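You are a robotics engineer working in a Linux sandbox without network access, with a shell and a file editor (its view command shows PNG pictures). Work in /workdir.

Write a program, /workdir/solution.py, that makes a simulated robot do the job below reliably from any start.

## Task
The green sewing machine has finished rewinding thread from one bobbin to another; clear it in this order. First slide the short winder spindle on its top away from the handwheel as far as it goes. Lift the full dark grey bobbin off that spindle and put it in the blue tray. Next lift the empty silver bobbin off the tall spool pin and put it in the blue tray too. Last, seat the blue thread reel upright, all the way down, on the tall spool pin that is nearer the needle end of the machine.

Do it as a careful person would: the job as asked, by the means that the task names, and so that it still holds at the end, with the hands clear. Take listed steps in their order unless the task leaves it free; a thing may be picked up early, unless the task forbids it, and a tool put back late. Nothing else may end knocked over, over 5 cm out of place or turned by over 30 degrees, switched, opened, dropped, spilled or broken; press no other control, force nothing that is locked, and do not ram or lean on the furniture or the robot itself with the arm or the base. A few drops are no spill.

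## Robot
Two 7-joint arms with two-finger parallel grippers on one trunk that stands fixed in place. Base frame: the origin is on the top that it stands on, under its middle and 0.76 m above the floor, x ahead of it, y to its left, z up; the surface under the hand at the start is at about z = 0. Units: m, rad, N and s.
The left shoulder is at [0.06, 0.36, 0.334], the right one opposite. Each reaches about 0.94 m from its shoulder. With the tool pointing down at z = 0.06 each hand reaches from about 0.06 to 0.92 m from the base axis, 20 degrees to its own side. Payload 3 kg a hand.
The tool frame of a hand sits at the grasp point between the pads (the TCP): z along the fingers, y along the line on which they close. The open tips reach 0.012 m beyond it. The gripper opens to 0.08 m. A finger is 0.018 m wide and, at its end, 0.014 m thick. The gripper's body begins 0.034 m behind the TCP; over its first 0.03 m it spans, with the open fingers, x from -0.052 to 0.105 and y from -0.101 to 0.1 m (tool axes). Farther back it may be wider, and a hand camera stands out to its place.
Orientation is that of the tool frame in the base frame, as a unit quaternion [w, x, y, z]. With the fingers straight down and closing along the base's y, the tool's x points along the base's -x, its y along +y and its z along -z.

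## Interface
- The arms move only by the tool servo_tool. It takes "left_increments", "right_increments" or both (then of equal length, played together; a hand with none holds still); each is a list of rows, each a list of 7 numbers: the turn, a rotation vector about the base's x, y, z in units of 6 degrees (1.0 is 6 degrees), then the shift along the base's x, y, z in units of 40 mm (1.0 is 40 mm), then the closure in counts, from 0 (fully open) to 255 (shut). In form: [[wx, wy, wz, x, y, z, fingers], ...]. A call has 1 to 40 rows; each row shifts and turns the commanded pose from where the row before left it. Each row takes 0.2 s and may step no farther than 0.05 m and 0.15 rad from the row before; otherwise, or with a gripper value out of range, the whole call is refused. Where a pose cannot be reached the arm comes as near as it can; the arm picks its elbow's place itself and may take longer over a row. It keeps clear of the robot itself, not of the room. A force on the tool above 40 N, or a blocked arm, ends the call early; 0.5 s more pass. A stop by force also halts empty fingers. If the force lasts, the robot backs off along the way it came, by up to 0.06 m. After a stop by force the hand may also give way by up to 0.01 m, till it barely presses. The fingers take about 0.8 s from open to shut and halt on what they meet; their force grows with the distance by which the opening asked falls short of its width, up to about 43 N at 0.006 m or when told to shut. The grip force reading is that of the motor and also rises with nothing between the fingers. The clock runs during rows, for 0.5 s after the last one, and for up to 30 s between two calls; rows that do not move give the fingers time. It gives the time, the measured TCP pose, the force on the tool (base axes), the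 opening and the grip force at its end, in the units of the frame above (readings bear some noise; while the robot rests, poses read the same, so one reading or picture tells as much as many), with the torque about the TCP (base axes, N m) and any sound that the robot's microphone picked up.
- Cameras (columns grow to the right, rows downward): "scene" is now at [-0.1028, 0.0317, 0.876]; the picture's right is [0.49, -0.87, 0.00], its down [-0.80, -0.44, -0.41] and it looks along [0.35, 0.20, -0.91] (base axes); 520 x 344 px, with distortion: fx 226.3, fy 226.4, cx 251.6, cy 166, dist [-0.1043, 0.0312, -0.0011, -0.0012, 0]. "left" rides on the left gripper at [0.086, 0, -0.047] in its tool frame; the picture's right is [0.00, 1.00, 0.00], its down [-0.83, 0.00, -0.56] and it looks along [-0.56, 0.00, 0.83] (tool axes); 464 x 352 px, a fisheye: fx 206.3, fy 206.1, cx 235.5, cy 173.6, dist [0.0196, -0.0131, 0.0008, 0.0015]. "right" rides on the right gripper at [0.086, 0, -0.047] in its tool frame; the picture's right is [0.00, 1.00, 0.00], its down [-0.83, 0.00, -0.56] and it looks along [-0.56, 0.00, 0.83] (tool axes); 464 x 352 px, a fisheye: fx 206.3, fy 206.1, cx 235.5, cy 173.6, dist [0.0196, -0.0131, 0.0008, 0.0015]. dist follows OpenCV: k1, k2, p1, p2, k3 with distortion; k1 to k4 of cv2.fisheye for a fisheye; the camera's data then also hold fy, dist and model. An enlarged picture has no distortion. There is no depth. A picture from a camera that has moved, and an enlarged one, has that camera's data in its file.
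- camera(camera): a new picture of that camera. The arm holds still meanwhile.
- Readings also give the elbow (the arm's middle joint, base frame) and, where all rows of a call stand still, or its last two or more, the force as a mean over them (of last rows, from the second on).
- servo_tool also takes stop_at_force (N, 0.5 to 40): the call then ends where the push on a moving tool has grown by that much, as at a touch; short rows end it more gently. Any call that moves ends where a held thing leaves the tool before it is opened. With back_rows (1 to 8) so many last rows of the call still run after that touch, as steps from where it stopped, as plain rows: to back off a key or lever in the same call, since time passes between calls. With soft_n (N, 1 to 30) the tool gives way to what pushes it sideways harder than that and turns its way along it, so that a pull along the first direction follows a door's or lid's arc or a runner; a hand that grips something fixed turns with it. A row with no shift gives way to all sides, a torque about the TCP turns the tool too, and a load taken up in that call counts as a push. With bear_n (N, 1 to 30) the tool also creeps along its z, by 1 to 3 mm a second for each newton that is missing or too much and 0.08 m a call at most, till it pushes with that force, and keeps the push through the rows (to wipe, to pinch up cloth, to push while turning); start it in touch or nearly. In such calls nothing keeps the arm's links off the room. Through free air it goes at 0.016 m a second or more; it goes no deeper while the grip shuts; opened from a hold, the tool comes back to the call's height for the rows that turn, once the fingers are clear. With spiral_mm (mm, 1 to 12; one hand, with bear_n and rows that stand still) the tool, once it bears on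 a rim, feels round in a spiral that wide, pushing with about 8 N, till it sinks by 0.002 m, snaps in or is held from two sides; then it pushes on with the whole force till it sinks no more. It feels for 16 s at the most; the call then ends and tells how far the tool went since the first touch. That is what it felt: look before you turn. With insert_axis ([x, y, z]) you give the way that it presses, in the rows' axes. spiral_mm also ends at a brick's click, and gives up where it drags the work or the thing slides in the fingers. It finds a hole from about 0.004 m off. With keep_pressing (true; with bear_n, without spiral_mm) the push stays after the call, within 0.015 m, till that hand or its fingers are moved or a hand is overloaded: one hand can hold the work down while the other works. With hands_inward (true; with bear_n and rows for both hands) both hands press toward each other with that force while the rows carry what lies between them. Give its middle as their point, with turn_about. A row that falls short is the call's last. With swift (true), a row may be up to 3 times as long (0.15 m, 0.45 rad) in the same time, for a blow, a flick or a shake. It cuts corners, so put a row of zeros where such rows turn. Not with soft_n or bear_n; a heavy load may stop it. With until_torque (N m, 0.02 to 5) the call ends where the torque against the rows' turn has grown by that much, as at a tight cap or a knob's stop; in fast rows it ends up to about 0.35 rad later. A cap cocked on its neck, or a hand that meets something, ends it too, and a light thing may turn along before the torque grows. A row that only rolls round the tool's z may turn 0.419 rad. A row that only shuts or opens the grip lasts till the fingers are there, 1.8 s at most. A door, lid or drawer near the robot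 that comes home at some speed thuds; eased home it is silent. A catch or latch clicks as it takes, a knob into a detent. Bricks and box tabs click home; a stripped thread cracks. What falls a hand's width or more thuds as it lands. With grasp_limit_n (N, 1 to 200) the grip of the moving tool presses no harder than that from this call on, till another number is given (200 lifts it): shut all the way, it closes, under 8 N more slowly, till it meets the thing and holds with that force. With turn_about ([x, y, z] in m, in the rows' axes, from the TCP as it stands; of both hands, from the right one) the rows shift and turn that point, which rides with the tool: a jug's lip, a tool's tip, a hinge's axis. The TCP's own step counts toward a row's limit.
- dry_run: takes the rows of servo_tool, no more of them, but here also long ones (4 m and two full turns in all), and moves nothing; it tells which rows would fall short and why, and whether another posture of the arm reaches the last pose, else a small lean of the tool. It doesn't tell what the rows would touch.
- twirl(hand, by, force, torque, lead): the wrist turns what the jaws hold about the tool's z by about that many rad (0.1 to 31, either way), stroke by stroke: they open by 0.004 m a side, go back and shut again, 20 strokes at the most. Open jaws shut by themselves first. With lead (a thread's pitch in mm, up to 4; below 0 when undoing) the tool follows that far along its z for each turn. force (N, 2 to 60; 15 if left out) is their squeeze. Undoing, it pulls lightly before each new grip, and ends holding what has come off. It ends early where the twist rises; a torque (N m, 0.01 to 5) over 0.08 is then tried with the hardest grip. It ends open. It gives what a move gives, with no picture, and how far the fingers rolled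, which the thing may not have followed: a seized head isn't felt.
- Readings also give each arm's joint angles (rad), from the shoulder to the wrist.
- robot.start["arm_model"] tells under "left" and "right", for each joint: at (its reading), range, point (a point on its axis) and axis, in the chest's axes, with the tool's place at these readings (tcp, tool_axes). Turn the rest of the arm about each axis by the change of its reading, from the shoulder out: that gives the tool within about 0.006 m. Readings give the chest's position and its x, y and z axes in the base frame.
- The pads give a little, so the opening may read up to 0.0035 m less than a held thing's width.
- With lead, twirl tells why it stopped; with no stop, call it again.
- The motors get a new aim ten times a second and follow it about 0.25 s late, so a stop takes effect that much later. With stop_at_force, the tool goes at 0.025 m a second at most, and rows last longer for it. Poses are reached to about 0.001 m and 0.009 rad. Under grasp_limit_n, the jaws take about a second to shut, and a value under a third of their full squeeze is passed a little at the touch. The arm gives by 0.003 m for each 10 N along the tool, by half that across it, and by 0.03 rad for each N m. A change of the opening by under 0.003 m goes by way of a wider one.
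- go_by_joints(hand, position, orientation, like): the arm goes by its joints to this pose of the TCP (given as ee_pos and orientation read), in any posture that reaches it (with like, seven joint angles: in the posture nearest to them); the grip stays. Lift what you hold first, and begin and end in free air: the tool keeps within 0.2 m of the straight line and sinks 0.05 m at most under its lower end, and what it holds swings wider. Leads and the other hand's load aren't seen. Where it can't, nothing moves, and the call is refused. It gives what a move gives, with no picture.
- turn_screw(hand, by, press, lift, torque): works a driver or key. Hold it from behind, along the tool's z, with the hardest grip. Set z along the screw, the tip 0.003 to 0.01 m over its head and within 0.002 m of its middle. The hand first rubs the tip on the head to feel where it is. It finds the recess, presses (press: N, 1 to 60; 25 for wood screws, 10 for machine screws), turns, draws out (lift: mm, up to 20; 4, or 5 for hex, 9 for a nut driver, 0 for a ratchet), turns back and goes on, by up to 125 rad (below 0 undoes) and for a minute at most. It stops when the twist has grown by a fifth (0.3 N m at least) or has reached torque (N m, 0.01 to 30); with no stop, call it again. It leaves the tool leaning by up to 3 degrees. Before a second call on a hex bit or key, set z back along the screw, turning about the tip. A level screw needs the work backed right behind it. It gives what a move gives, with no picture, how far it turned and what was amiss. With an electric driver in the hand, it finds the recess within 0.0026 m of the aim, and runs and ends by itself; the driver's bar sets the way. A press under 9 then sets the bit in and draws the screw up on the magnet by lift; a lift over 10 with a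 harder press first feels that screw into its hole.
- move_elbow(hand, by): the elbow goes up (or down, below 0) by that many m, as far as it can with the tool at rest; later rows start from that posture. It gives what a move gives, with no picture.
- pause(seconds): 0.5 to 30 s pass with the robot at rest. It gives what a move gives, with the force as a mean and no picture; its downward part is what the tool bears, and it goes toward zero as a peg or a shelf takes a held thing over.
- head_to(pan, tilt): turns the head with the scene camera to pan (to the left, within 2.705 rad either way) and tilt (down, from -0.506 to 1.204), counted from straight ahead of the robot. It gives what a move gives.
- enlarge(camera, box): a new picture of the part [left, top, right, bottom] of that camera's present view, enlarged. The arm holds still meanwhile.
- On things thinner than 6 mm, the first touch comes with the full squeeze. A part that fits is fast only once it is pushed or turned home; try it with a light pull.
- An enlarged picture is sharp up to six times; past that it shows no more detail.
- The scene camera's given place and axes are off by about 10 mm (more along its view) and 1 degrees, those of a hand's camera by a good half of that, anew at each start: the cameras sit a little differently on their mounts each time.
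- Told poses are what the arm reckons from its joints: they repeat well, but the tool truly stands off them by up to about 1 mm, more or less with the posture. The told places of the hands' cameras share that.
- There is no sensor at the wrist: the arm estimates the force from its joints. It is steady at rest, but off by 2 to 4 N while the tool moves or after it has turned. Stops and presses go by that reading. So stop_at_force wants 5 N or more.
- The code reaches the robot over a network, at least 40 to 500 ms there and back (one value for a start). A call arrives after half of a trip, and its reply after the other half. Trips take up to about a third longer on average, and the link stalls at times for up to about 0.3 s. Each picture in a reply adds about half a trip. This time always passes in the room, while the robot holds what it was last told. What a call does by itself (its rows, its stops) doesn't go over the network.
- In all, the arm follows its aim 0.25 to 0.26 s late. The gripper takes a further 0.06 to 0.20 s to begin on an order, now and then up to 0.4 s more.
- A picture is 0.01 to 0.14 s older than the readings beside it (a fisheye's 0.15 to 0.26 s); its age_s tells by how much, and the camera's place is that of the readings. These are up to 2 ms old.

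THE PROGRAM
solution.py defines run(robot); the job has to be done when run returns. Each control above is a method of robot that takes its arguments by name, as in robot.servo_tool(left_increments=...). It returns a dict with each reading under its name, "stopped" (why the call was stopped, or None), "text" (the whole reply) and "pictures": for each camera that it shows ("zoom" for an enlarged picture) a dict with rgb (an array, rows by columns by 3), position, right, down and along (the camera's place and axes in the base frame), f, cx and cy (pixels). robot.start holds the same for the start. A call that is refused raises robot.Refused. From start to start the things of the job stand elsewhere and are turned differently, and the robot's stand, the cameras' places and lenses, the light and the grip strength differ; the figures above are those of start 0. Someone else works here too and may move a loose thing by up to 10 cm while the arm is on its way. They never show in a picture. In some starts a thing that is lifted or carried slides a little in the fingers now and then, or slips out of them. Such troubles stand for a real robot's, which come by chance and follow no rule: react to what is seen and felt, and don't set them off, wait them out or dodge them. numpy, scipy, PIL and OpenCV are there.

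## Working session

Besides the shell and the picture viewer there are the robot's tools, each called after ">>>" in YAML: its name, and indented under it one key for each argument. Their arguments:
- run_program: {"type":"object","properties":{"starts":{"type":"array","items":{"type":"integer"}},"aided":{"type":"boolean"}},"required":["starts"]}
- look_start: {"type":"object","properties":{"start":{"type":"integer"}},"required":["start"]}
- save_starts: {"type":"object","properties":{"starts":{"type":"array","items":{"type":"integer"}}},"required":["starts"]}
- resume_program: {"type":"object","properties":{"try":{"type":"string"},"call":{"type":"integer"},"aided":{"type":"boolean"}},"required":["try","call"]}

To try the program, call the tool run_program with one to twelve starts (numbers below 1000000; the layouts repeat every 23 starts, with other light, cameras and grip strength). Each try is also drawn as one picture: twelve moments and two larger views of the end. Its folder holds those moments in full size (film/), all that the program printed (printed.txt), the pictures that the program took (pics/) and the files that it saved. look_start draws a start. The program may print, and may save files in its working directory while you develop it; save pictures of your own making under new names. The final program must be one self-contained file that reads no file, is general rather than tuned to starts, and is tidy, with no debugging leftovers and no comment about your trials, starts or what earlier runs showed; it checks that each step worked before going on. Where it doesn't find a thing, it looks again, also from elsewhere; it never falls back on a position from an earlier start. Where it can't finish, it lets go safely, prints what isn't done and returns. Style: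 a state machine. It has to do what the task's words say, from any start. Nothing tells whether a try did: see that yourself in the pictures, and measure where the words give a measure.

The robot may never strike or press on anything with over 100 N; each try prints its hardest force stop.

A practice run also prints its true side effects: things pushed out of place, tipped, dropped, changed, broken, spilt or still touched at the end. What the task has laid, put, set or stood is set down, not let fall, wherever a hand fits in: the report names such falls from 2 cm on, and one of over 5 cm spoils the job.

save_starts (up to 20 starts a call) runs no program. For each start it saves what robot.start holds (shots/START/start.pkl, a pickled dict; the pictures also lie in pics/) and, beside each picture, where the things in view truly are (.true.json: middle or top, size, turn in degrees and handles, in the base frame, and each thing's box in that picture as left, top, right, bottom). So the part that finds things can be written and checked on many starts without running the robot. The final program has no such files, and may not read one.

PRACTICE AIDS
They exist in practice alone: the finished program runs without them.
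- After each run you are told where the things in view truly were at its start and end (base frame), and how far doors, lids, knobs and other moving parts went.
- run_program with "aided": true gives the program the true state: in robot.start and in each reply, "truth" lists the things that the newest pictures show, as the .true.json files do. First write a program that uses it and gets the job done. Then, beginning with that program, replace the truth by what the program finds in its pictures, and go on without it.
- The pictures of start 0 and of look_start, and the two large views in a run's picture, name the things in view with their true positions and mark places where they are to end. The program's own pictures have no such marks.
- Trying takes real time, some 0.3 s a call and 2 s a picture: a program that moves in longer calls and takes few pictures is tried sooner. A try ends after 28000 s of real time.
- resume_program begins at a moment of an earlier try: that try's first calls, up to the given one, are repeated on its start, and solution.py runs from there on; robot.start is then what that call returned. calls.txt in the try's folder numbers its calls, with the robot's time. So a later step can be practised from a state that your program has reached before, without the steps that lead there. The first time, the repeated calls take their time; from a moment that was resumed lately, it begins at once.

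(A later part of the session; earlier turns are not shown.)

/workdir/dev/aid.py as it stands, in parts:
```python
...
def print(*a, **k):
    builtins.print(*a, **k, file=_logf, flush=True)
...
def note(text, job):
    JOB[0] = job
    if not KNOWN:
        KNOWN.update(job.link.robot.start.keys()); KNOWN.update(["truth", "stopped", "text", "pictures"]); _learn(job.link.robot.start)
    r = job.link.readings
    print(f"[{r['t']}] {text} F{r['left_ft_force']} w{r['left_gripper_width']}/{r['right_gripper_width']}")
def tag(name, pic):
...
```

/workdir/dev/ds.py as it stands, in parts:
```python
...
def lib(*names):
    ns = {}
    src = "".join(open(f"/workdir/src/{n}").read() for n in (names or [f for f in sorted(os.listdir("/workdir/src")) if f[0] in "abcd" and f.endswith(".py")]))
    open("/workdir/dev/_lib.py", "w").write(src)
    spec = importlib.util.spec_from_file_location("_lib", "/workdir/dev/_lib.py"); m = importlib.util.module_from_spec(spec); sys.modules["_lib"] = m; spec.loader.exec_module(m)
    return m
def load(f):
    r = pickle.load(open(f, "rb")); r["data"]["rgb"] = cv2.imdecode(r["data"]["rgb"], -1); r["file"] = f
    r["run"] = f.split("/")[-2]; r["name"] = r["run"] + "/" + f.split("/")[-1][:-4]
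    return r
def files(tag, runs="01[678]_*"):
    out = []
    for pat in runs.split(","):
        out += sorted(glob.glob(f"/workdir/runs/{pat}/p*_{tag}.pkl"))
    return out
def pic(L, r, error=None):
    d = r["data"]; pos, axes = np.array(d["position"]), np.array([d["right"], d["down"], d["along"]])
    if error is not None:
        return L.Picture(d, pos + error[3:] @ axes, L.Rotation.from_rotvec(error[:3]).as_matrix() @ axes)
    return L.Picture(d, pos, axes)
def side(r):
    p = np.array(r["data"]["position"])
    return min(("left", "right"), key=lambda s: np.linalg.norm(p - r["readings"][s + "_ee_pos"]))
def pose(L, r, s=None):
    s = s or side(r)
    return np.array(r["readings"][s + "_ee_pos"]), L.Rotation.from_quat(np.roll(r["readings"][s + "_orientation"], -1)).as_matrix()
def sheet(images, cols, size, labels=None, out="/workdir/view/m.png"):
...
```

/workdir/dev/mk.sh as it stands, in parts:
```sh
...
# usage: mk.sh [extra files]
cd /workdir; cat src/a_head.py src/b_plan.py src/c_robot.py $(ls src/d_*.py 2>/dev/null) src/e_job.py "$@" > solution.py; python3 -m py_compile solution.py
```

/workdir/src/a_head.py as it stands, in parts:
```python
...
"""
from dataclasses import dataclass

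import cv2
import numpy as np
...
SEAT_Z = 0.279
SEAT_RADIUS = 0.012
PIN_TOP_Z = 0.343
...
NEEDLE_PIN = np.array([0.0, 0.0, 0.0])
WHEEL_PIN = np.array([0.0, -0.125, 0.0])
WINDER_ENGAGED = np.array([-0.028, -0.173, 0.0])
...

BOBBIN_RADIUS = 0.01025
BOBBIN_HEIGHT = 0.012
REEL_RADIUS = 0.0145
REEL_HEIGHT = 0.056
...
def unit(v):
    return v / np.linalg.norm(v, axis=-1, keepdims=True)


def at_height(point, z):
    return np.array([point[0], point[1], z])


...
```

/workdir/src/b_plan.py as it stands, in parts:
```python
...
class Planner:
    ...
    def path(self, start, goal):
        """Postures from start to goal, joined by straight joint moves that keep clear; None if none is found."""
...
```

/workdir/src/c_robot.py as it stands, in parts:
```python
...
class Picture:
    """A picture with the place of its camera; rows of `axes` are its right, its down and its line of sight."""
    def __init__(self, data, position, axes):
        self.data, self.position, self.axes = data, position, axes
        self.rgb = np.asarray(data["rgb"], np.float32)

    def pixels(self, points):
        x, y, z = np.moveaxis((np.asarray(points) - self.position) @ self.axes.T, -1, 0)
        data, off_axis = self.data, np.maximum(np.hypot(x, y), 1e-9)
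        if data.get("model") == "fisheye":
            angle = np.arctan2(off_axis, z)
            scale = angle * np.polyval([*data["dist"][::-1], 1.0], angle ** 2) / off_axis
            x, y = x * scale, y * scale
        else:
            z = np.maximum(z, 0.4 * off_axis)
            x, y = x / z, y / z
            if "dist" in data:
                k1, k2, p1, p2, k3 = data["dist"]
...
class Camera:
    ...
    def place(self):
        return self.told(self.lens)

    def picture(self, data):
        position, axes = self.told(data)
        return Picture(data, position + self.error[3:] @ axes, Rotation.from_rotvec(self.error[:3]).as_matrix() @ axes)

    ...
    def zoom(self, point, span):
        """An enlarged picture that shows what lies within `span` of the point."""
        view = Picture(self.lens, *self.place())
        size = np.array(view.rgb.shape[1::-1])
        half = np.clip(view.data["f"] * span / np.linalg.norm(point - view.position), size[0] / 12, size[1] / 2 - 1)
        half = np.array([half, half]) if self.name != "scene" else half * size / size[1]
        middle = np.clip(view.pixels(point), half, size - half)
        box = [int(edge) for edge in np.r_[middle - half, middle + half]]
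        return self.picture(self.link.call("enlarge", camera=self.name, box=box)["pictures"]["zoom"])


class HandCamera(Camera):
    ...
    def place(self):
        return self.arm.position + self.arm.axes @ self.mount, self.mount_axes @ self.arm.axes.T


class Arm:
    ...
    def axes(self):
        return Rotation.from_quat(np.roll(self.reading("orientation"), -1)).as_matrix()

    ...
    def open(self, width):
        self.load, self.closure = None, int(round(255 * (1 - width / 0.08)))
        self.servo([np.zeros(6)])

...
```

View /workdir/view/m.png

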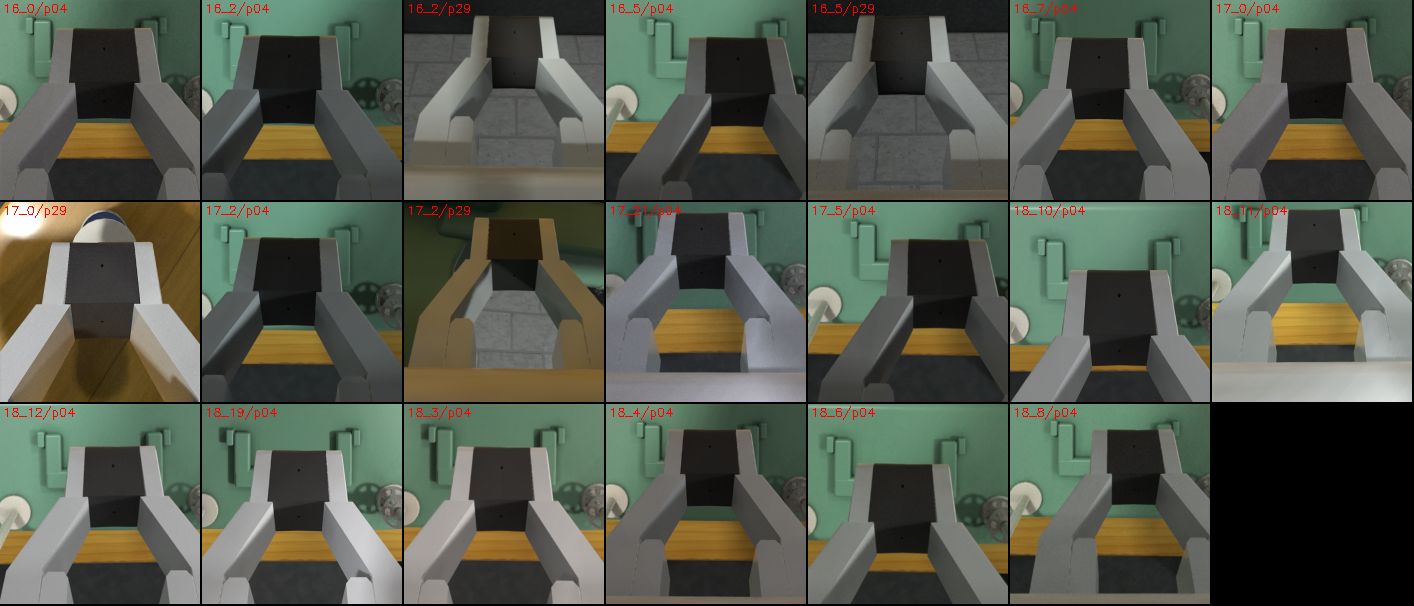

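```bash
cd /workdir && cat > dev/v3.py <<'EOF'
import sys; sys.path.insert(0,'dev')
from ds import *
fs = [files('fullbobbin','018_start11')[1], files('emptybobbin','018_start11')[1], files('fingers','018_start10')[0], files('fingers','017_start5')[0], files('heldreel','018_start11')[-1], files('deck','018_start11')[0]]
rs=[load(f) for f in fs]
sheet([r['data']['rgb'] for r in rs], 3, 464)
for r in rs: print({k:v for k,v in r['data'].items() if k!='rgb'})
EOF
python3 dev/v3.py | cut -c1-330
```

```text
{'position': array([0.3118, 0.2645, 0.409 ]), 'right': array([ 1.    , -0.0034,  0.    ]), 'down': array([-0.0033, -0.9951, -0.099 ]), 'along': array([ 0.0004,  0.099 , -0.9951]), 'f': 700.9, 'cx': 227.5, 'cy': -93.6, 'age_s': 0.208}
{'position': array([0.3036, 0.4014, 0.4079]), 'right': array([-0.0055,  1.    ,  0.0007]), 'down': array([ 0.9954,  0.0056, -0.0955]), 'along': array([-0.0954,  0.0001, -0.9954]), 'f': 710.2, 'cx': 234.1, 'cy': -94.9, 'age_s': 0.218}
{'position': array([0.2854, 0.2415, 0.4728]), 'right': array([-0.0014,  1.    ,  0.0016]), 'down': array([ 1.    ,  0.0014, -0.0049]), 'along': array([-0.0049,  0.0016, -1.    ]), 'f': 715.7, 'cx': 234.1, 'cy': -167.5, 'age_s': 0.235}
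{'position': array([0.2846, 0.2419, 0.4723]), 'right': array([-0.002 ,  1.    , -0.0012]), 'down': array([1.    , 0.002 , 0.0025]), 'along': array([ 0.0025, -0.0012, -1.    ]), 'f': 708.2, 'cx': 240.9, 'cy': -162.2, 'age_s': 0.18}
{'position': array([0.3429, 0.4015, 0.4895]), 'right': array([0.0006, 1.    , 0.0007]), 'down': array([ 0.9826, -0.0004, -0.186 ]), 'along': array([-0.186 ,  0.0008, -0.9826]), 'f': 473.2, 'cx': 230.1, 'cy': -35.6, 'age_s': 0.203}
{'position': array([0.3003, 0.3972, 0.5476]), 'right': array([ 0.0026,  1.    , -0.001 ]), 'down': array([ 1.    , -0.0026,  0.0019]), 'along': array([ 0.0019, -0.001 , -1.    ]), 'f': 206.3, 'cx': 235.5, 'cy': 173.6, 'fy': 206.1, 'dist': array([ 0.0196, -0.0131,  0.0008,  0.0015]), 'model': 'fisheye', 'age_s': 0.215}
```

View /workdir/view/m.png

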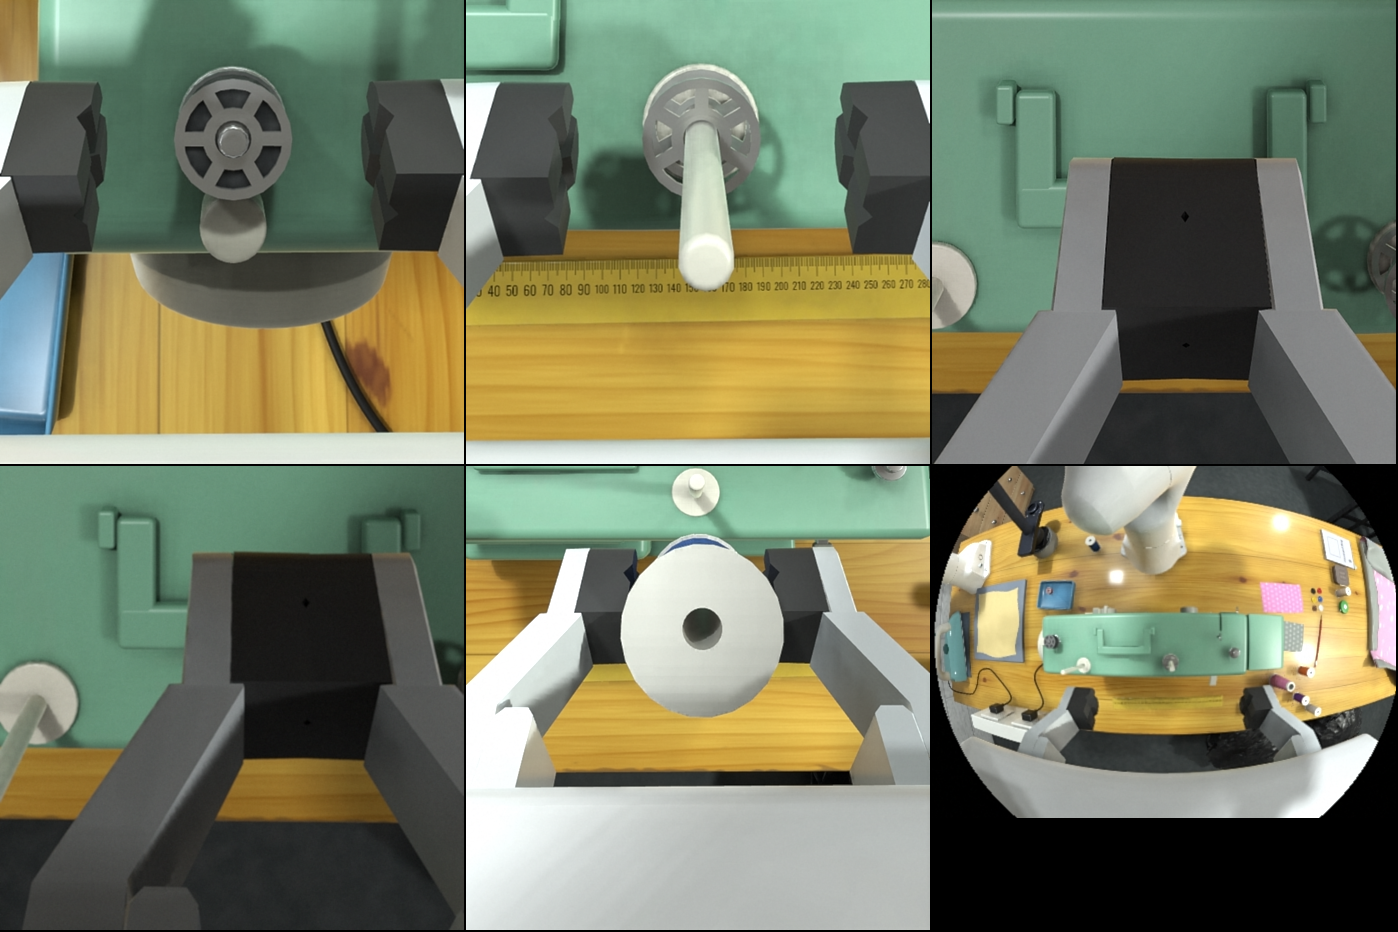

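```bash
cd /workdir && python3 - <<'EOF'
s = open('src/c_robot.py').read()
s = s.replace('''        self.rgb = np.asarray(data["rgb"], np.float32)

''', '''        self.rgb = np.asarray(data["rgb"], np.float32)
        self.size = np.array(self.rgb.shape[1::-1])

    @cached_property
    def tones(self):
        """For each pixel how bright, how green and how blue it is, in logarithms."""
        red, green, blue = np.moveaxis(np.log(cv2.GaussianBlur(self.rgb, (0, 0), 0.8) + 10), -1, 0)
        return np.dstack([(red + green + blue) / 3, green - (red + blue) / 2, blue - red])

    def shows(self, pixels):
        return ((pixels > 1) & (pixels < self.size - 2)).all(axis=-1)

''')
s = s.replace('''        size = np.array(view.rgb.shape[1::-1])
''', '''        size = view.size
''')
open('src/c_robot.py','w').write(s)
s = open('src/a_head.py').read()
s = s.replace("from dataclasses import dataclass\n", "from dataclasses import dataclass\nfrom functools import cached_property\n")
open('src/a_head.py','w').write(s)
EOF
cat > src/d1_fit.py <<'EOF'


# ---------------------------------------------------------------- fitting outlines to pictures

# An outline is an array with a row for each of its points: the point, the direction in which the outline runs there,
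# and the step in tones (see Picture.tones) expected from its right to its left, as seen by the camera.
# With a step of zeros any edge will do.
ANY_EDGE = np.zeros(3)
BRIGHTER, GREENER, BLUER = np.eye(3)
TONE_WEIGHTS = np.array([1.0, 2.0, 1.0], np.float32)
FAINTEST_EDGE = 0.06


def ring(centre, radius, step=ANY_EDGE, count=48, axes=np.eye(3), arc=(0.0, 360.0)):
    """A circle round the third of the axes; seen from that side, its inside is on the left."""
    angles = np.radians(arc[0] + (np.arange(count) + 0.5) / count * (arc[1] - arc[0]))
    across, along = np.c_[np.cos(angles), np.sin(angles)], np.c_[-np.sin(angles), np.cos(angles)]
    return np.c_[centre + radius * across @ axes[:, :2].T, along @ axes[:, :2].T, np.tile(step, (count, 1))]


def line(start, end, step=ANY_EDGE, count=12):
    span = np.subtract(end, start)
    return np.c_[start + np.outer((np.arange(count) + 0.5) / count, span), np.tile(np.r_[unit(span), step], (count, 1))]


def rectangle(low, high, z, step, trim, count=20):
    """The sides of a level rectangle without `trim` at each corner; seen from above, its inside is on the left."""
    corners = np.array([(*low, z), (high[0], low[1], z), (*high, z), (low[0], high[1], z)])
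    return np.vstack([line(a + trim * unit(b - a), b - trim * unit(b - a), step, count)
                      for a, b in zip(corners, np.roll(corners, -1, axis=0))])


def placed(outline, origin, axes=np.eye(3)):
    return np.c_[outline[:, :3] @ axes.T + origin, outline[:, 3:6] @ axes.T, outline[:, 6:]]


def sample(image, pixels):
    flat = np.resize(pixels, (-(-pixels.size // 2048), 1024, 2)).astype(np.float32)
    values = cv2.remap(image, flat, None, cv2.INTER_LINEAR, borderMode=cv2.BORDER_REPLICATE)
    return values.reshape(-1, *image.shape[2:])[:pixels.size // 2].reshape(*pixels.shape[:-1], *image.shape[2:])


def traced(picture, outline, shifts=0.0):
    """The pixels of an outline and the normals toward its left."""
    points = outline[:, :3] + shifts
    pixels = picture.pixels(points)
    along = unit(picture.pixels(points + 1e-4 * outline[:, 3:6]) - pixels + 1e-12)
    return pixels, along[..., ::-1] * (1, -1)


def edge_strength(tones, pixels, normals, steps, gap):
    """How strong an edge of the expected kind runs through each pixel; one that runs across counts against it."""
    def change(way):
        return (sample(tones, pixels + gap * way) - sample(tones, pixels - gap * way)) * TONE_WEIGHTS

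    over, along = change(normals), change(normals[..., ::-1] * (1, -1))
    strength = np.where(steps.any(axis=-1), (over * steps).sum(axis=-1), np.linalg.norm(over, axis=-1))
    return np.maximum(strength - 0.7 * np.linalg.norm(along, axis=-1), 0.0)


def likely_shifts(picture, outline, radius, plane=np.eye(3)[:2], count=3):
    """Shifts of the outline within a plane, up to `radius`, at which the picture has edges like it; best first."""
    middle = outline[:, :3].mean(axis=0)
    scale = max(np.linalg.norm(picture.pixels(middle + 0.001 * way) - picture.pixels(middle)) for way in plane) / 0.001
    blur = max(1.0, radius * scale / 28)
    ticks = np.arange(-radius, radius, 1.2 * blur / scale)
    shifts = np.stack(np.meshgrid(ticks, ticks), axis=-1) @ plane
    outline = outline[::1 + len(outline) // 130]
    pixels, normals = traced(picture, outline, shifts[:, :, None])
    strength = edge_strength(cv2.GaussianBlur(picture.tones, (0, 0), 0.7 * blur), pixels, normals, outline[:, 6:], blur)
    score = (picture.shows(pixels) * strength / (strength + 2 * FAINTEST_EDGE)).mean(axis=-1).astype(np.float32)
    peaks = score == cv2.dilate(score, np.ones((5, 5)))
    return shifts[peaks][np.argsort(-score[peaks])[:count]]


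def fit(picture, shape, guess, play, spans=(6, 4, 2.5, 2)):
    """Adjusts the numbers from which `shape` makes an outline, each by about its `play`, till the outline lies on
    edges of the picture. Gives the numbers, and the share of the outline that then has an edge under it."""
    numbers = guess = np.asarray(guess, float)
    for span in (*spans, 0):
        outline = shape(numbers)
        pixels, normals = traced(picture, outline)
        offsets = np.arange(-span - 2, span + 2.01, 0.25)
        strength = edge_strength(picture.tones, pixels[:, None] + offsets[:, None] * normals[:, None],
                                 np.repeat(normals[:, None], len(offsets), axis=1), outline[:, None, 6:], 1.2)
        crests = (strength > FAINTEST_EDGE) & (strength >= cv2.dilate(strength, np.ones((1, 7))))
        crests &= (np.abs(offsets) <= max(span, 1.25)) & picture.shows(pixels)[:, None]
        seen = crests.any(axis=1)
        if not span or seen.sum() < 2 * len(guess):
            return numbers, seen.mean()
        appeal = crests * np.sqrt(strength) * np.exp(-0.5 * (offsets / span) ** 2)
        targets = pixels + offsets[appeal.argmax(axis=1), None] * normals

        def misfit(trial):
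            gaps = ((picture.pixels(shape(trial)[seen, :3]) - targets[seen]) * normals[seen]).sum(axis=1)
            return np.r_[np.sign(gaps) * np.sqrt(np.log1p((4 * gaps / span) ** 2)), (trial - guess) / play]

        numbers = least_squares(misfit, numbers, x_scale=play, max_nfev=12).x


def locate(picture, outline, place, radius, rise_play=1e-5):
    """Finds an outline that keeps its turn, within `radius` of a place. Gives where, and the share seen."""
    fits = [fit(picture, lambda origin: placed(outline, origin), place + shift, np.array([0.003, 0.003, rise_play]))
            for shift in likely_shifts(picture, placed(outline, place), radius)]
    return max(fits, key=lambda result: result[1])
EOF
cat >> dev/ds.py <<'EOF'
def draw(p, *outlines, colour=(255, 0, 0)):
    im = np.ascontiguousarray(np.clip(p.rgb, 0, 255).astype(np.uint8)) if hasattr(p, "rgb") else p
    for o in outlines:
        for u in p.pixels(o[:, :3]):
            if np.abs(u).max() < 5000: cv2.circle(im, (int(round(u[0] * 8)), int(round(u[1] * 8))), 7, colour, -1, cv2.LINE_AA, 3)
    return im
def ortho(L, p, origin, u, v, half, res):
    t = np.arange(-half, half, res); g = np.stack(np.meshgrid(t, t), -1)
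    return L.sample(p.rgb, p.pixels(origin + g[..., :1] * u + g[..., 1:] * v))
def pin(r):
    return np.array(r["truth"]["green sewing machine left spool pin"]["top"]) * (1, 1, 0)
EOF
cat > dev/c1.py <<'EOF'
import sys, time; sys.path.insert(0,'dev')
from ds import *
L = lib()
ims=[]; lab=[]
for run in sorted(glob.glob('runs/01[78]_*')):
    name = run.split('/')[1]
    m = [load(f) for f in files('mark', name)]
    P = pin(m[0])
    r = m[1]; p = pic(L, r); t=time.time()
    o = L.ring(np.zeros(3), 0.012, -L.GREENER)
    c, q = L.locate(p, o, P + L.WHEEL_PIN + 0.279*L.UP, 0.02, 0.01)
    r2 = m[2]; p2 = pic(L, r2)
    o2 = L.ring(np.zeros(3), 0.01025)
    c2, q2 = L.locate(p2, o2, P + L.WINDER_ENGAGED + 0.293*L.UP, 0.02, 0.01)
    print(name, 1000*(c - P - L.WHEEL_PIN - .279*L.UP), round(q,2), 1000*(c2 - P - L.WINDER_ENGAGED - .293*L.UP), round(q2,2), round(time.time()-t,2))
    ims += [draw(p, L.placed(o, c)), draw(p2, L.placed(o2, c2))]
sheet(ims, 8, 200)
EOF
OPENBLAS_NUM_THREADS=1 python3 dev/c1.py
```

```text
017_start0 [  3.5108  -1.8012 -10.6641] 0.9 [-4.0264  0.9024  6.5323] 0.98 0.37
017_start2 [  7.748   -6.64   -12.8839] 0.9 [-0.3974 -3.7853  3.3048] 0.98 0.28
017_start21 [  1.7103  -3.7538 -23.9295] 0.9 [-5.752  -1.2748 -7.0861] 1.0 0.37
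017_start5 [  4.6683   7.7117 -10.4912] 0.88 [-3.0855  9.3775  5.8167] 0.98 0.35
018_start10 [15.1304  0.5036 -9.11  ] 0.9 [6.6275 2.5605 6.9626] 0.98 0.48
018_start11 [ -0.6453  -2.8559 -26.7053] 0.9 [-7.7537  0.0819 -7.2553] 0.98 0.61
018_start12 [ 11.677    1.7762 -20.4597] 0.9 [ 4.4394  3.2897 -3.7356] 0.98 0.53
018_start19 [ 11.4398  -4.148  -21.8079] 0.9 [ 3.3065 -1.3138 -3.5576] 0.96 0.47
018_start3 [  8.3067  -3.026  -17.1297] 0.9 [-0.1385 -0.0621 -0.0245] 0.98 0.49
018_start4 [  8.1969  -1.0025 -26.0306] 0.9 [-0.268   1.2788 -9.0041] 0.98 0.4
018_start6 [ 16.3335  -4.3339 -13.0384] 0.9 [ 7.3463 -1.073   3.4319] 0.98 0.3
018_start8 [5.7892 9.6693 5.295 ] 0.23 [ 0.9079 12.1268 -2.1809] 0.46 0.47
```

```bash
cd /workdir && cat > dev/c2.py <<'EOF'
import sys, time; sys.path.insert(0,'dev')
from ds import *
from scipy.optimize import least_squares
L = lib(); R = L.Rotation
obs=[]
runs = sorted(glob.glob('runs/01[678]_*'))
for k, run in enumerate(runs):
    name = run.split('/')[1]
    m = [load(f) for f in files('mark', name)]
    P = pin(m[0])
    felt = L.ring(np.zeros(3), 0.011, -L.GREENER); fl = L.ring(np.zeros(3), 0.01025)
    jobs = [(m[1], 'felt', felt, P + L.WHEEL_PIN + .279*L.UP), (m[2], 'full', fl, P + L.WINDER_ENGAGED + .293*L.UP)]
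    jobs += [(load(f), 'full', fl, P + L.WINDER_ENGAGED + .293*L.UP) for f in files('fullbobbin', name)]
    jobs += [(load(f), 'empty', fl, P + .291*L.UP) for f in files('emptybobbin', name)]
    jobs += [(load(f), 'felt0', felt, P + .279*L.UP) for f in files('alignpin', name)]
    for f in files('reel', name):
        r = load(f)
        if side(r) == 'left': jobs.append((r, 'reel', L.ring(np.zeros(3), 0.0145), L.at_height(r['truth']['thread reel']['centre'], .056)))
    for r, kind, o, X in jobs:
        p = pic(L, r); best=(None,0)
        for dz in (-0.008, 0, 0.008):
            c, q = L.locate(p, o, X + dz*L.UP, 0.018, 0.01)
            if q > best[1]: best=(c,q)
        c,q = best
        if q > 0.75: obs.append((k, kind, p.position, p.axes, X, (c - p.position) @ p.axes.T, r['name'], q))
        else: print('weak', r['name'], q)
pickle.dump((runs, obs), open('dev/c2.pkl','wb'))
EOF
cat > dev/c3.py <<'EOF'
import sys, time; sys.path.insert(0,'dev')
from ds import *
from scipy.optimize import least_squares
from scipy.spatial.transform import Rotation as R
runs, obs = pickle.load(open('dev/c2.pkl','rb'))
kinds = ['felt','full','empty','felt0','reel']
def res(x, show=False):
    g = x[:20].reshape(5,4); e = x[20:].reshape(-1,6); out=[]
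    for k, kind, pos, axes, X, cc, name, q in obs:
        gi = g[kinds.index(kind)]
        A = R.from_rotvec(e[k,:3]).as_matrix() @ axes; p = pos + e[k,3:] @ axes
        pred = (X + gi[:3] - p) @ A.T; meas = cc * (1+gi[3]); d = pred - meas; u = meas/np.linalg.norm(meas)
        lat = d - u*(d@u)
        out += [*(lat/0.0004), (d@u)/(0.01*np.linalg.norm(meas))]
        if show and (np.linalg.norm(lat) > .0009 or abs(d@u) > .003): print(name, kind, np.round(lat*1000,1), round(d@u*1000,1), round(q,2))
    return np.r_[out, (e/np.r_[[.008]*3,[.005]*3]).ravel(), (g/np.array([[.01,.01,.001,.1],[.001,.001,.0005,.1],[.0003,.0003,.0005,.1],[.0003,.0003,.0005,.1],[.0003,.0003,.0003,.1]])).ravel()]
s = least_squares(res, np.zeros(20+6*len(runs)), loss='soft_l1', x_scale=0.001)
res(s.x, True)
print(s.x[:20].reshape(5,4)*1000)
e = s.x[20:].reshape(-1,6)
for r, ee in zip(runs, e): print(r, np.degrees(ee[:3]).round(2), (ee[3:]*1000).round(1))
pickle.dump({r.split('/')[1]: ee for r, ee in zip(runs, e)}, open('dev/errors.pkl','wb'))
EOF
OPENBLAS_NUM_THREADS=1 python3 dev/c2.py; OPENBLAS_NUM_THREADS=1 python3 dev/c3.py
```

```text
weak 016_start0/p20_emptybobbin 0.6458333333333334
weak 016_start2/p20_emptybobbin 0.6458333333333334
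weak 016_start5/p19_emptybobbin 0.7083333333333334
weak 016_start5/p20_emptybobbin 0.7083333333333334
weak 016_start7/p19_emptybobbin 0.6875
weak 017_start0/p20_emptybobbin 0.7083333333333334
weak 017_start2/p19_emptybobbin 0.75
weak 017_start21/p09_fullbobbin 0.6875
weak 017_start21/p20_emptybobbin 0.5416666666666666
weak 017_start5/p19_emptybobbin 0.75
weak 018_start11/p09_fullbobbin 0.6875
weak 018_start11/p19_emptybobbin 0.7291666666666666
weak 018_start11/p20_emptybobbin 0.5208333333333334
weak 018_start12/p19_emptybobbin 0.5416666666666666
weak 018_start12/p20_emptybobbin 0.6875
weak 018_start19/p19_emptybobbin 0.7291666666666666
weak 018_start3/p19_emptybobbin 0.5833333333333334
weak 018_start4/p19_emptybobbin 0.6041666666666666
weak 018_start4/p20_emptybobbin 0.625
weak 018_start6/p19_emptybobbin 0.6875
weak 018_start8/p09_fullbobbin 0.6041666666666666
weak 018_start8/p19_emptybobbin 0.6875
weak 018_start8/p20_emptybobbin 0.5625
017_start2/p09_fullbobbin full [-1.1 -0.2  0. ] -0.3 0.96
017_start2/p20_emptybobbin empty [ 0.9 -0.3  0.2] 0.1 0.85
017_start2/p37_reel reel [-0.2  0.8 -0.3] 1.2 0.96
018_start10/p30_reel reel [ 0.  -1.1  0.7] 0.0 1.0
018_start10/p31_reel reel [-0.1 -0.9  0.6] -0.9 1.0
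018_start6/p20_emptybobbin empty [ 0.6  0.7 -0.3] 0.4 0.83
[[  5.9375   1.2416  -0.0327   4.4877]
 [  0.1895   0.364   -0.1393  -3.0544]
 [ -0.1312   0.0873  -0.3305 -11.0072]
 [ -0.0854  -0.005   -0.0566   0.3869]
 [  0.1017   0.1875   0.0566   6.6037]]
runs/016_start0 [ 0.   -0.24 -0.09] [-1.5  4.1  6.2]
runs/016_start2 [-0.5  -0.45 -0.03] [2.2 2.1 3.4]
runs/016_start5 [0.23 0.59 0.28] [-6.5  2.2  5.5]
runs/016_start7 [0.52 0.17 0.22] [ 3.7 -1.6 -1.6]
runs/017_start0 [ 0.12 -0.11 -0.08] [-0.9  3.9  6.3]
runs/017_start2 [-0.63 -0.21 -0.16] [3.3 2.7 3.7]
runs/017_start21 [-0.12  0.41  0.08] [ 3.1  6.3 -6.3]
runs/017_start5 [0.51 0.75 0.18] [-6.3  1.4  6.2]
runs/018_start10 [0.18 0.24 0.01] [-1.6 -7.   7.9]
runs/018_start11 [ 0.72 -0.47  0.09] [-1.1  5.4 -8.3]
runs/018_start12 [-0.19 -0.02 -0.89] [-3.5 -2.2 -3. ]
runs/018_start19 [ 0.72 -0.18  0.27] [ 1.  -6.  -3.8]
runs/018_start3 [ 0.28 -0.08  1.05] [ 0.7 -2.2 -1.1]
runs/018_start4 [-0.24 -0.25  0.24] [-2.2  0.7 -8.3]
runs/018_start6 [-0.34 -0.27  0.42] [ 0.6 -6.8  3.2]
runs/018_start8 [-0.24 -0.03 -0.02] [-7.   1.2 -8.4]
```

```bash
cd /workdir && sed -i 's/WHEEL_PIN = np.array(\[0.0, -0.125, 0.0\])/WHEEL_PIN = np.array([0.006, -0.124, 0.0])/; s/SEAT_RADIUS = 0.012/SEAT_RADIUS = 0.011/; s/BOBBIN_RADIUS = 0.01025/BOBBIN_RADIUS = 0.0102/; s/REEL_RADIUS = 0.0145/REEL_RADIUS = 0.0146/' src/a_head.py && cat > dev/c4.py <<'EOF'
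import sys, time; sys.path.insert(0,'dev')
from ds import *
L = lib(); E = pickle.load(open('dev/errors.pkl','rb'))
ims=[]
def grid(im, half, res, step=0.005):
    im = np.ascontiguousarray(np.clip(im,0,255).astype(np.uint8))
    for t in np.arange(-half, half+1e-9, step):
        k = int(round((t+half)/res)); c = (255,255,0) if abs(t)<1e-6 else (255,0,0)
        im[k:k+1, ::4] = c; im[::4, k:k+1] = c
    return im
for tag, nth in (('fingers',0),('fullbobbin',1)):
    acc=[]
    for run in E:
        r = load(files(tag, run)[nth]); p = pic(L, r, E[run]); pos, A = pose(L, r)
        o = ortho(L, p, pos + A@(0.009,0,0), A[:,1], -A[:,2], 0.035, 0.0001); acc.append(o/o.mean()*100)
    ims.append(grid(np.mean(acc,0), .035, .0001))
sheet(ims, 2, 700)
EOF
OPENBLAS_NUM_THREADS=1 python3 dev/c4.py
```

```text
(no output)
```

View /workdir/view/m.png

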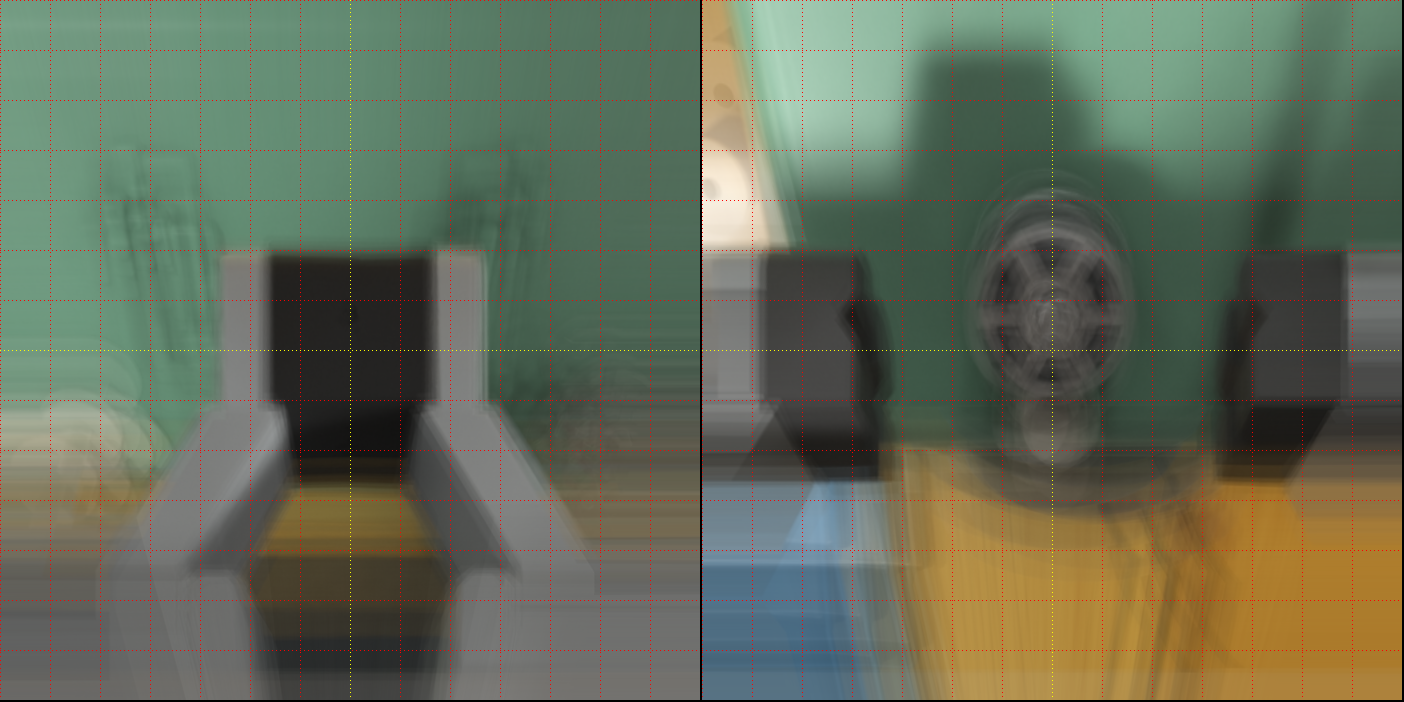

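```bash
cd /workdir && cat > dev/c5.py <<'EOF'
import sys, time; sys.path.insert(0,'dev')
from ds import *
L = lib(); E = pickle.load(open('dev/errors.pkl','rb'))
acc=[]
for run in E:
    for f in files('stowed', run):
        r = load(f); p = pic(L, r, E[run]); pos, A = pose(L, r); w = r['readings']['left_gripper_width']
        for s in (1,-1):
            o = ortho(L, p, pos + A@(0.009,s*(w/2+.01),-0.005), s*A[:,1], -A[:,2], 0.02, 0.00005); acc.append(o/o.mean()*80)
im = np.ascontiguousarray(np.clip(np.mean(acc,0)*1.3,0,255).astype(np.uint8))
for k in range(0,800,40):
    c = (255,255,0) if k%200==0 else (255,0,0)
    im[k, ::4] = c; im[::4, k] = c
    if k%80==0: cv2.putText(im, f"{k/20-10:.0f}", (k,12), 0,.4,(255,255,255)); cv2.putText(im, f"{15-k/20:.0f}", (0,k+10), 0,.4,(255,255,255))
sheet([im], 1, 800)
EOF
OPENBLAS_NUM_THREADS=1 python3 dev/c5.py
```

```text
(no output)
```

View /workdir/view/m.png

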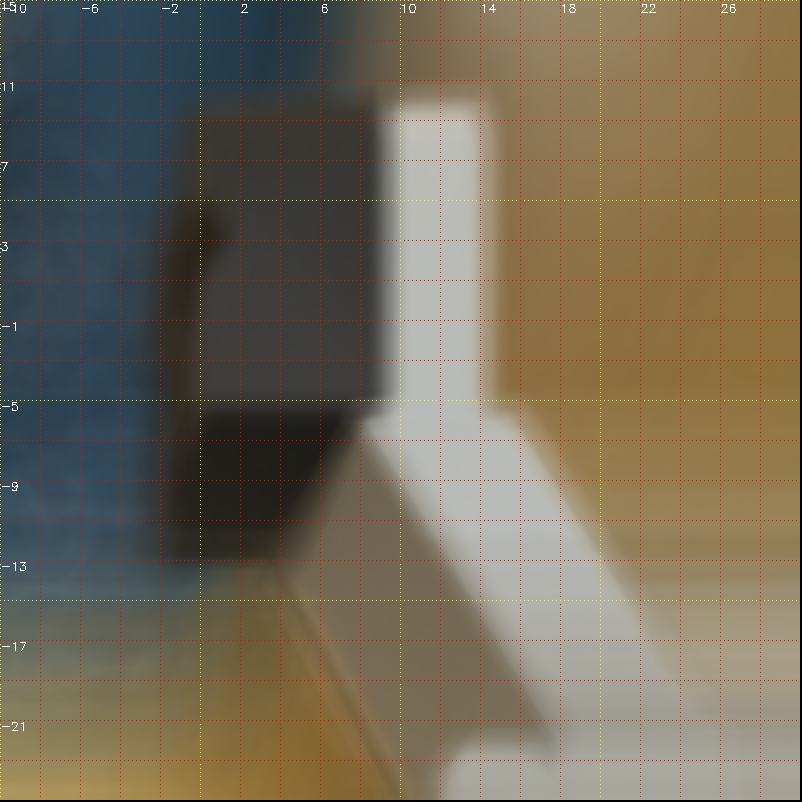

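```bash
cd /workdir && cat > src/d2_see.py <<'EOF'


# ---------------------------------------------------------------- what the things look like

# Edges of a finger that face the hand's camera: both ends (tool x, distance from the pad's face, tool z; in mm),
# and whether it is brighter on their left.
FINGER_EDGES = [((9, 9.1, 9.3), (9, 9.1, -4.5), 1), ((9, 14.3, 9), (9, 14.3, -4.5), 0), ((9, 1, 9.9), (9, 13.5, 9.9), 0),
                ((9, 0.5, -5.5), (9, 6.5, -5.5), 1), ((9, 16.4, -6.3), (9, 23.6, -19.3), 0),
                ((9, 8.5, -6.8), (9, 16.8, -20.5), 0), ((7, 7.5, -5.5), (-7, 7.5, -5.5), 0),
                ((-8.5, 0.5, -5.5), (-8.5, 6.5, -5.5), 0)]


def mount_error(picture, position, axes, opening):
    """How a hand's camera sits off its told place (see Camera), from the fingers in its picture; None if unclear."""
    edges = [line(*[((np.array(end) / 1000) + (0, opening / 2, 0)) * (1, side, 1) for end in ends], side * step * BRIGHTER)
             for side in (1, -1) for *ends, step in FINGER_EDGES]
    fingers = placed(np.vstack(edges), position - picture.position, axes)

    def shape(error):
        turn = picture.axes.T @ Rotation.from_rotvec(error[:3]).as_matrix() @ picture.axes
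        return placed(placed(fingers, -error[3:] @ picture.axes), picture.position, turn)

    guesses = [np.r_[0, 0, 0, np.array([0, 0, depth]) - picture.axes @ shift] for depth in (-0.009, -0.003, 0.003, 0.009)
               for shift in likely_shifts(picture, shape(np.r_[0, 0, 0, 0, 0, depth]), 0.017, picture.axes[:2], 1)]
    error, seen = max((fit(picture, shape, guess, np.r_[0.002, 0.002, 0.01, 0.005, 0.005, 0.005]) for guess in guesses),
                      key=lambda result: result[1])
    return error if seen > 0.55 else None, seen, shape(error)
EOF
cat > dev/c6.py <<'EOF'
import sys, time; sys.path.insert(0,'dev')
from ds import *
L = lib(); E = pickle.load(open('dev/errors.pkl','rb')); R = L.Rotation
runs, obs = pickle.load(open('dev/c2.pkl','rb'))
ims=[]; out={}; allerr=[]
for run in E:
    for f in files('stowed', run):
        r = load(f); p = pic(L, r); pos, A = pose(L, r); w = r['readings']['left_gripper_width']
        t=time.time(); e, seen, o = L.mount_error(p, pos, A, w); t=time.time()-t
        ims.append(draw(p, o)); out.setdefault(run, e)
        ds=[]
        for k, kind, cpos, axes, X, cc, name, q in obs:
            if name.startswith(run+'/') and kind in ('full','reel') and e is not None and 'mark' not in name:
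                Ax = R.from_rotvec(e[:3]).as_matrix() @ axes; cp = cpos + e[3:] @ axes
                ray = cc @ Ax; ds.append((cp + ray*(X[2]-cp[2])/ray[2] - X)[:2]*1000)
        allerr += ds
        print(run, w, round(seen,2), np.degrees(e[:3]).round(2), (e[3:]*1000).round(1), '| BA', (E[run][3:]*1000).round(1), np.round(ds,1).ravel(), round(t,1))
print(np.mean(allerr,0), np.std(allerr,0))
pickle.dump(out, open('dev/errors2.pkl','wb'))
sheet(ims[::4], 4, 350)
EOF
OPENBLAS_NUM_THREADS=1 python3 dev/c6.py
```

```text
016_start0 0.0282 0.67 [-0.09 -0.03 -0.12] [-1.9  4.9  5.7] | BA [-1.5  4.1  6.2] [-0.5  0.1 -0.6 -0.3] 1.0
016_start2 0.0276 0.67 [-0.03  0.04  0.37] [2.4 1.7 4.1] | BA [2.2 2.1 3.4] [ 0.  -0.3 -0.1  0.2] 0.9
016_start2 0.0283 0.68 [-0.06  0.05  0.52] [2.4 2.  4.4] | BA [2.2 2.1 3.4] [ 0.1 -0.4 -0.1  0.1] 0.8
016_start5 0.0276 0.61 [0.41 0.17 0.62] [-7.2  1.3  5.6] | BA [-6.5  2.2  5.5] [0.6 1.  0.5 0.8] 0.8
016_start5 0.0282 0.62 [ 0.29 -0.03  0.52] [-7.4  1.8  6.5] | BA [-6.5  2.2  5.5] [0.7 1.2 0.5 0.9] 1.1
016_start7 0.0274 0.72 [0.34 0.02 0.38] [ 3.6 -1.7 -2. ] | BA [ 3.7 -1.6 -1.6] [0.2 1.  0.  0.6 0.3 0.6 0.6 0.5] 1.4
016_start7 0.0282 0.75 [0.29 0.03 0.18] [ 3.5 -1.6 -1.9] | BA [ 3.7 -1.6 -1.6] [-0.1  1.2 -0.2  0.7 -0.   0.8  0.4  0.6] 1.1
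017_start0 0.0282 0.64 [ 0.06 -0.06 -0.25] [-1.7  4.4  6. ] | BA [-0.9  3.9  6.3] [-0.4  0.2 -0.3  0.2 -0.7 -0.9 -1.  -1.1] 1.2
017_start0 0.0275 0.64 [ 0.03 -0.09 -0.15] [-1.7  5.   6. ] | BA [-0.9  3.9  6.3] [-0.3 -0.3 -0.2 -0.3 -0.3 -1.3 -0.6 -1.6] 1.2
017_start2 0.0276 0.67 [-0.06  0.01  0.45] [2.4 1.6 4.3] | BA [3.3 2.7 3.7] [ 0.4 -0.3 -0.3  0.4 -0.4  0.9 -0.8  0.7] 1.1
017_start2 0.0283 0.68 [-0.07 -0.    0.45] [2.5 1.7 4.5] | BA [3.3 2.7 3.7] [ 0.5 -0.3 -0.2  0.4 -0.3  0.8 -0.6  0.6] 1.0
017_start21 0.0275 0.73 [0.03 0.01 0.2 ] [ 1.9  6.9 -6. ] | BA [ 3.1  6.3 -6.3] [-0.1  0.3  0.9  0.9  0.8  0.8] 1.1
017_start21 0.0281 0.73 [0.05 0.02 0.16] [ 1.7  6.9 -6.2] | BA [ 3.1  6.3 -6.3] [-0.3  0.1  1.2  0.9  1.1  0.9] 1.1
017_start5 0.0276 0.58 [0.42 0.04 0.44] [-7.   1.4  6.3] | BA [-6.3  1.4  6.2] [ 0.9  1.1  0.8  0.7  0.6 -0.2  0.5 -0.2  0.7  1.5  0.9  0.9] 1.2
017_start5 0.0276 0.57 [ 0.22 -0.02  0.36] [-7.2  1.8  6.6] | BA [-6.3  1.4  6.2] [ 0.7  1.4  0.6  0.9  0.9 -0.   0.7 -0.   0.4  1.5  0.6  0.9] 1.0
018_start10 0.0276 0.64 [-0.06 -0.08 -0.14] [-1.2 -6.3  8.1] | BA [-1.6 -7.   7.9] [ 0.8  0.5  0.7  0.5 -1.1 -0.8 -1.  -0.7  0.4  0.3  1.   0.5] 1.2
018_start10 0.0283 0.68 [-0.1  -0.05 -0.08] [-1.6 -6.1  8.6] | BA [-1.6 -7.   7.9] [ 0.4  0.7  0.4  0.7 -0.9 -0.4 -0.8 -0.4 -0.   0.2  0.6  0.4] 1.2
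018_start11 0.0274 0.74 [ 0.04  0.01 -0.17] [-0.5  6.4 -8.4] | BA [-1.1  5.4 -8.3] [-0.1  0.5 -1.2  0.5 -0.7  0.8] 1.3
018_start11 0.0281 0.7 [-0.05  0.04 -0.16] [-0.6  6.8 -8.6] | BA [-1.1  5.4 -8.3] [-0.2  0.2 -1.2  0.3 -0.7  0.4] 1.2
018_start12 0.0277 0.76 [ 0.3   0.09 -0.71] [-3.  -2.9 -3.2] | BA [-3.5 -2.2 -3. ] [ 1.  -0.5  0.5 -0.   0.9 -0.3  0.6 -0.3] 1.2
018_start12 0.0282 0.77 [ 0.21  0.05 -0.83] [-3.3 -2.6 -2.9] | BA [-3.5 -2.2 -3. ] [ 0.6 -0.4  0.1  0.1  0.5 -0.3  0.2 -0.3] 1.2
018_start19 0.0276 0.78 [ 0.33  0.01 -0.01] [ 1.  -5.5 -4.3] | BA [ 1.  -6.  -3.8] [-0.4  0.3 -0.2  0.2 -0.8 -0.1 -0.7  0. ] 1.0
018_start19 0.0282 0.76 [ 0.32  0.01 -0.1 ] [ 0.6 -5.3 -4.1] | BA [ 1.  -6.  -3.8] [-0.9  0.2 -0.7  0.1 -1.1 -0.5 -1.  -0.3] 1.3
018_start3 0.0283 0.8 [0.46 0.02 0.52] [ 1.2 -2.8 -1.2] | BA [ 0.7 -2.2 -1.1] [-0.7 -0.2 -0.4  0.2 -0.   0.3  0.   0.2] 1.0
018_start3 0.0282 0.8 [0.36 0.05 0.43] [ 1.4 -2.6 -1. ] | BA [ 0.7 -2.2 -1.1] [-0.7  0.  -0.4  0.4 -0.2  0.4 -0.1  0.3] 1.1
018_start4 0.0284 0.7 [-0.09 -0.08  0.29] [-1.2  1.4 -7.9] | BA [-2.2  0.7 -8.3] [ 0.9 -0.7  0.7 -0.4 -0.2 -1.1 -0.  -0.8] 1.2
018_start4 0.0281 0.72 [-0.02 -0.06  0.39] [-1.2  1.4 -7.6] | BA [-2.2  0.7 -8.3] [ 0.9 -0.8  0.8 -0.5 -0.2 -1.2 -0.  -0.9] 1.2
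018_start6 0.0275 0.78 [-0.32 -0.07  0.24] [ 0.8 -6.1  3.2] | BA [ 0.6 -6.8  3.2] [-0.2 -1.3 -0.3 -0.5 -0.3 -0.9 -0.1 -0.7] 1.0
018_start6 0.0282 0.78 [-0.4  -0.01  0.26] [ 0.8 -6.1  2.9] | BA [ 0.6 -6.8  3.2] [-0.4 -1.1 -0.4 -0.4 -0.4 -0.7 -0.1 -0.6] 1.0
018_start8 0.0275 0.77 [ 0.1   0.08 -0.14] [-7.5  0.6 -8.6] | BA [-7.   1.2 -8.4] [-0.5  0.4  0.6 -0.9  0.2 -0.8] 1.2
018_start8 0.0282 0.78 [ 0.05  0.04 -0.02] [-7.9  0.9 -8.8] | BA [-7.   1.2 -8.4] [-0.6  0.1  0.8 -1.1  0.4 -0.9] 1.2
[0.0225 0.0656] [0.6034 0.6792]
```

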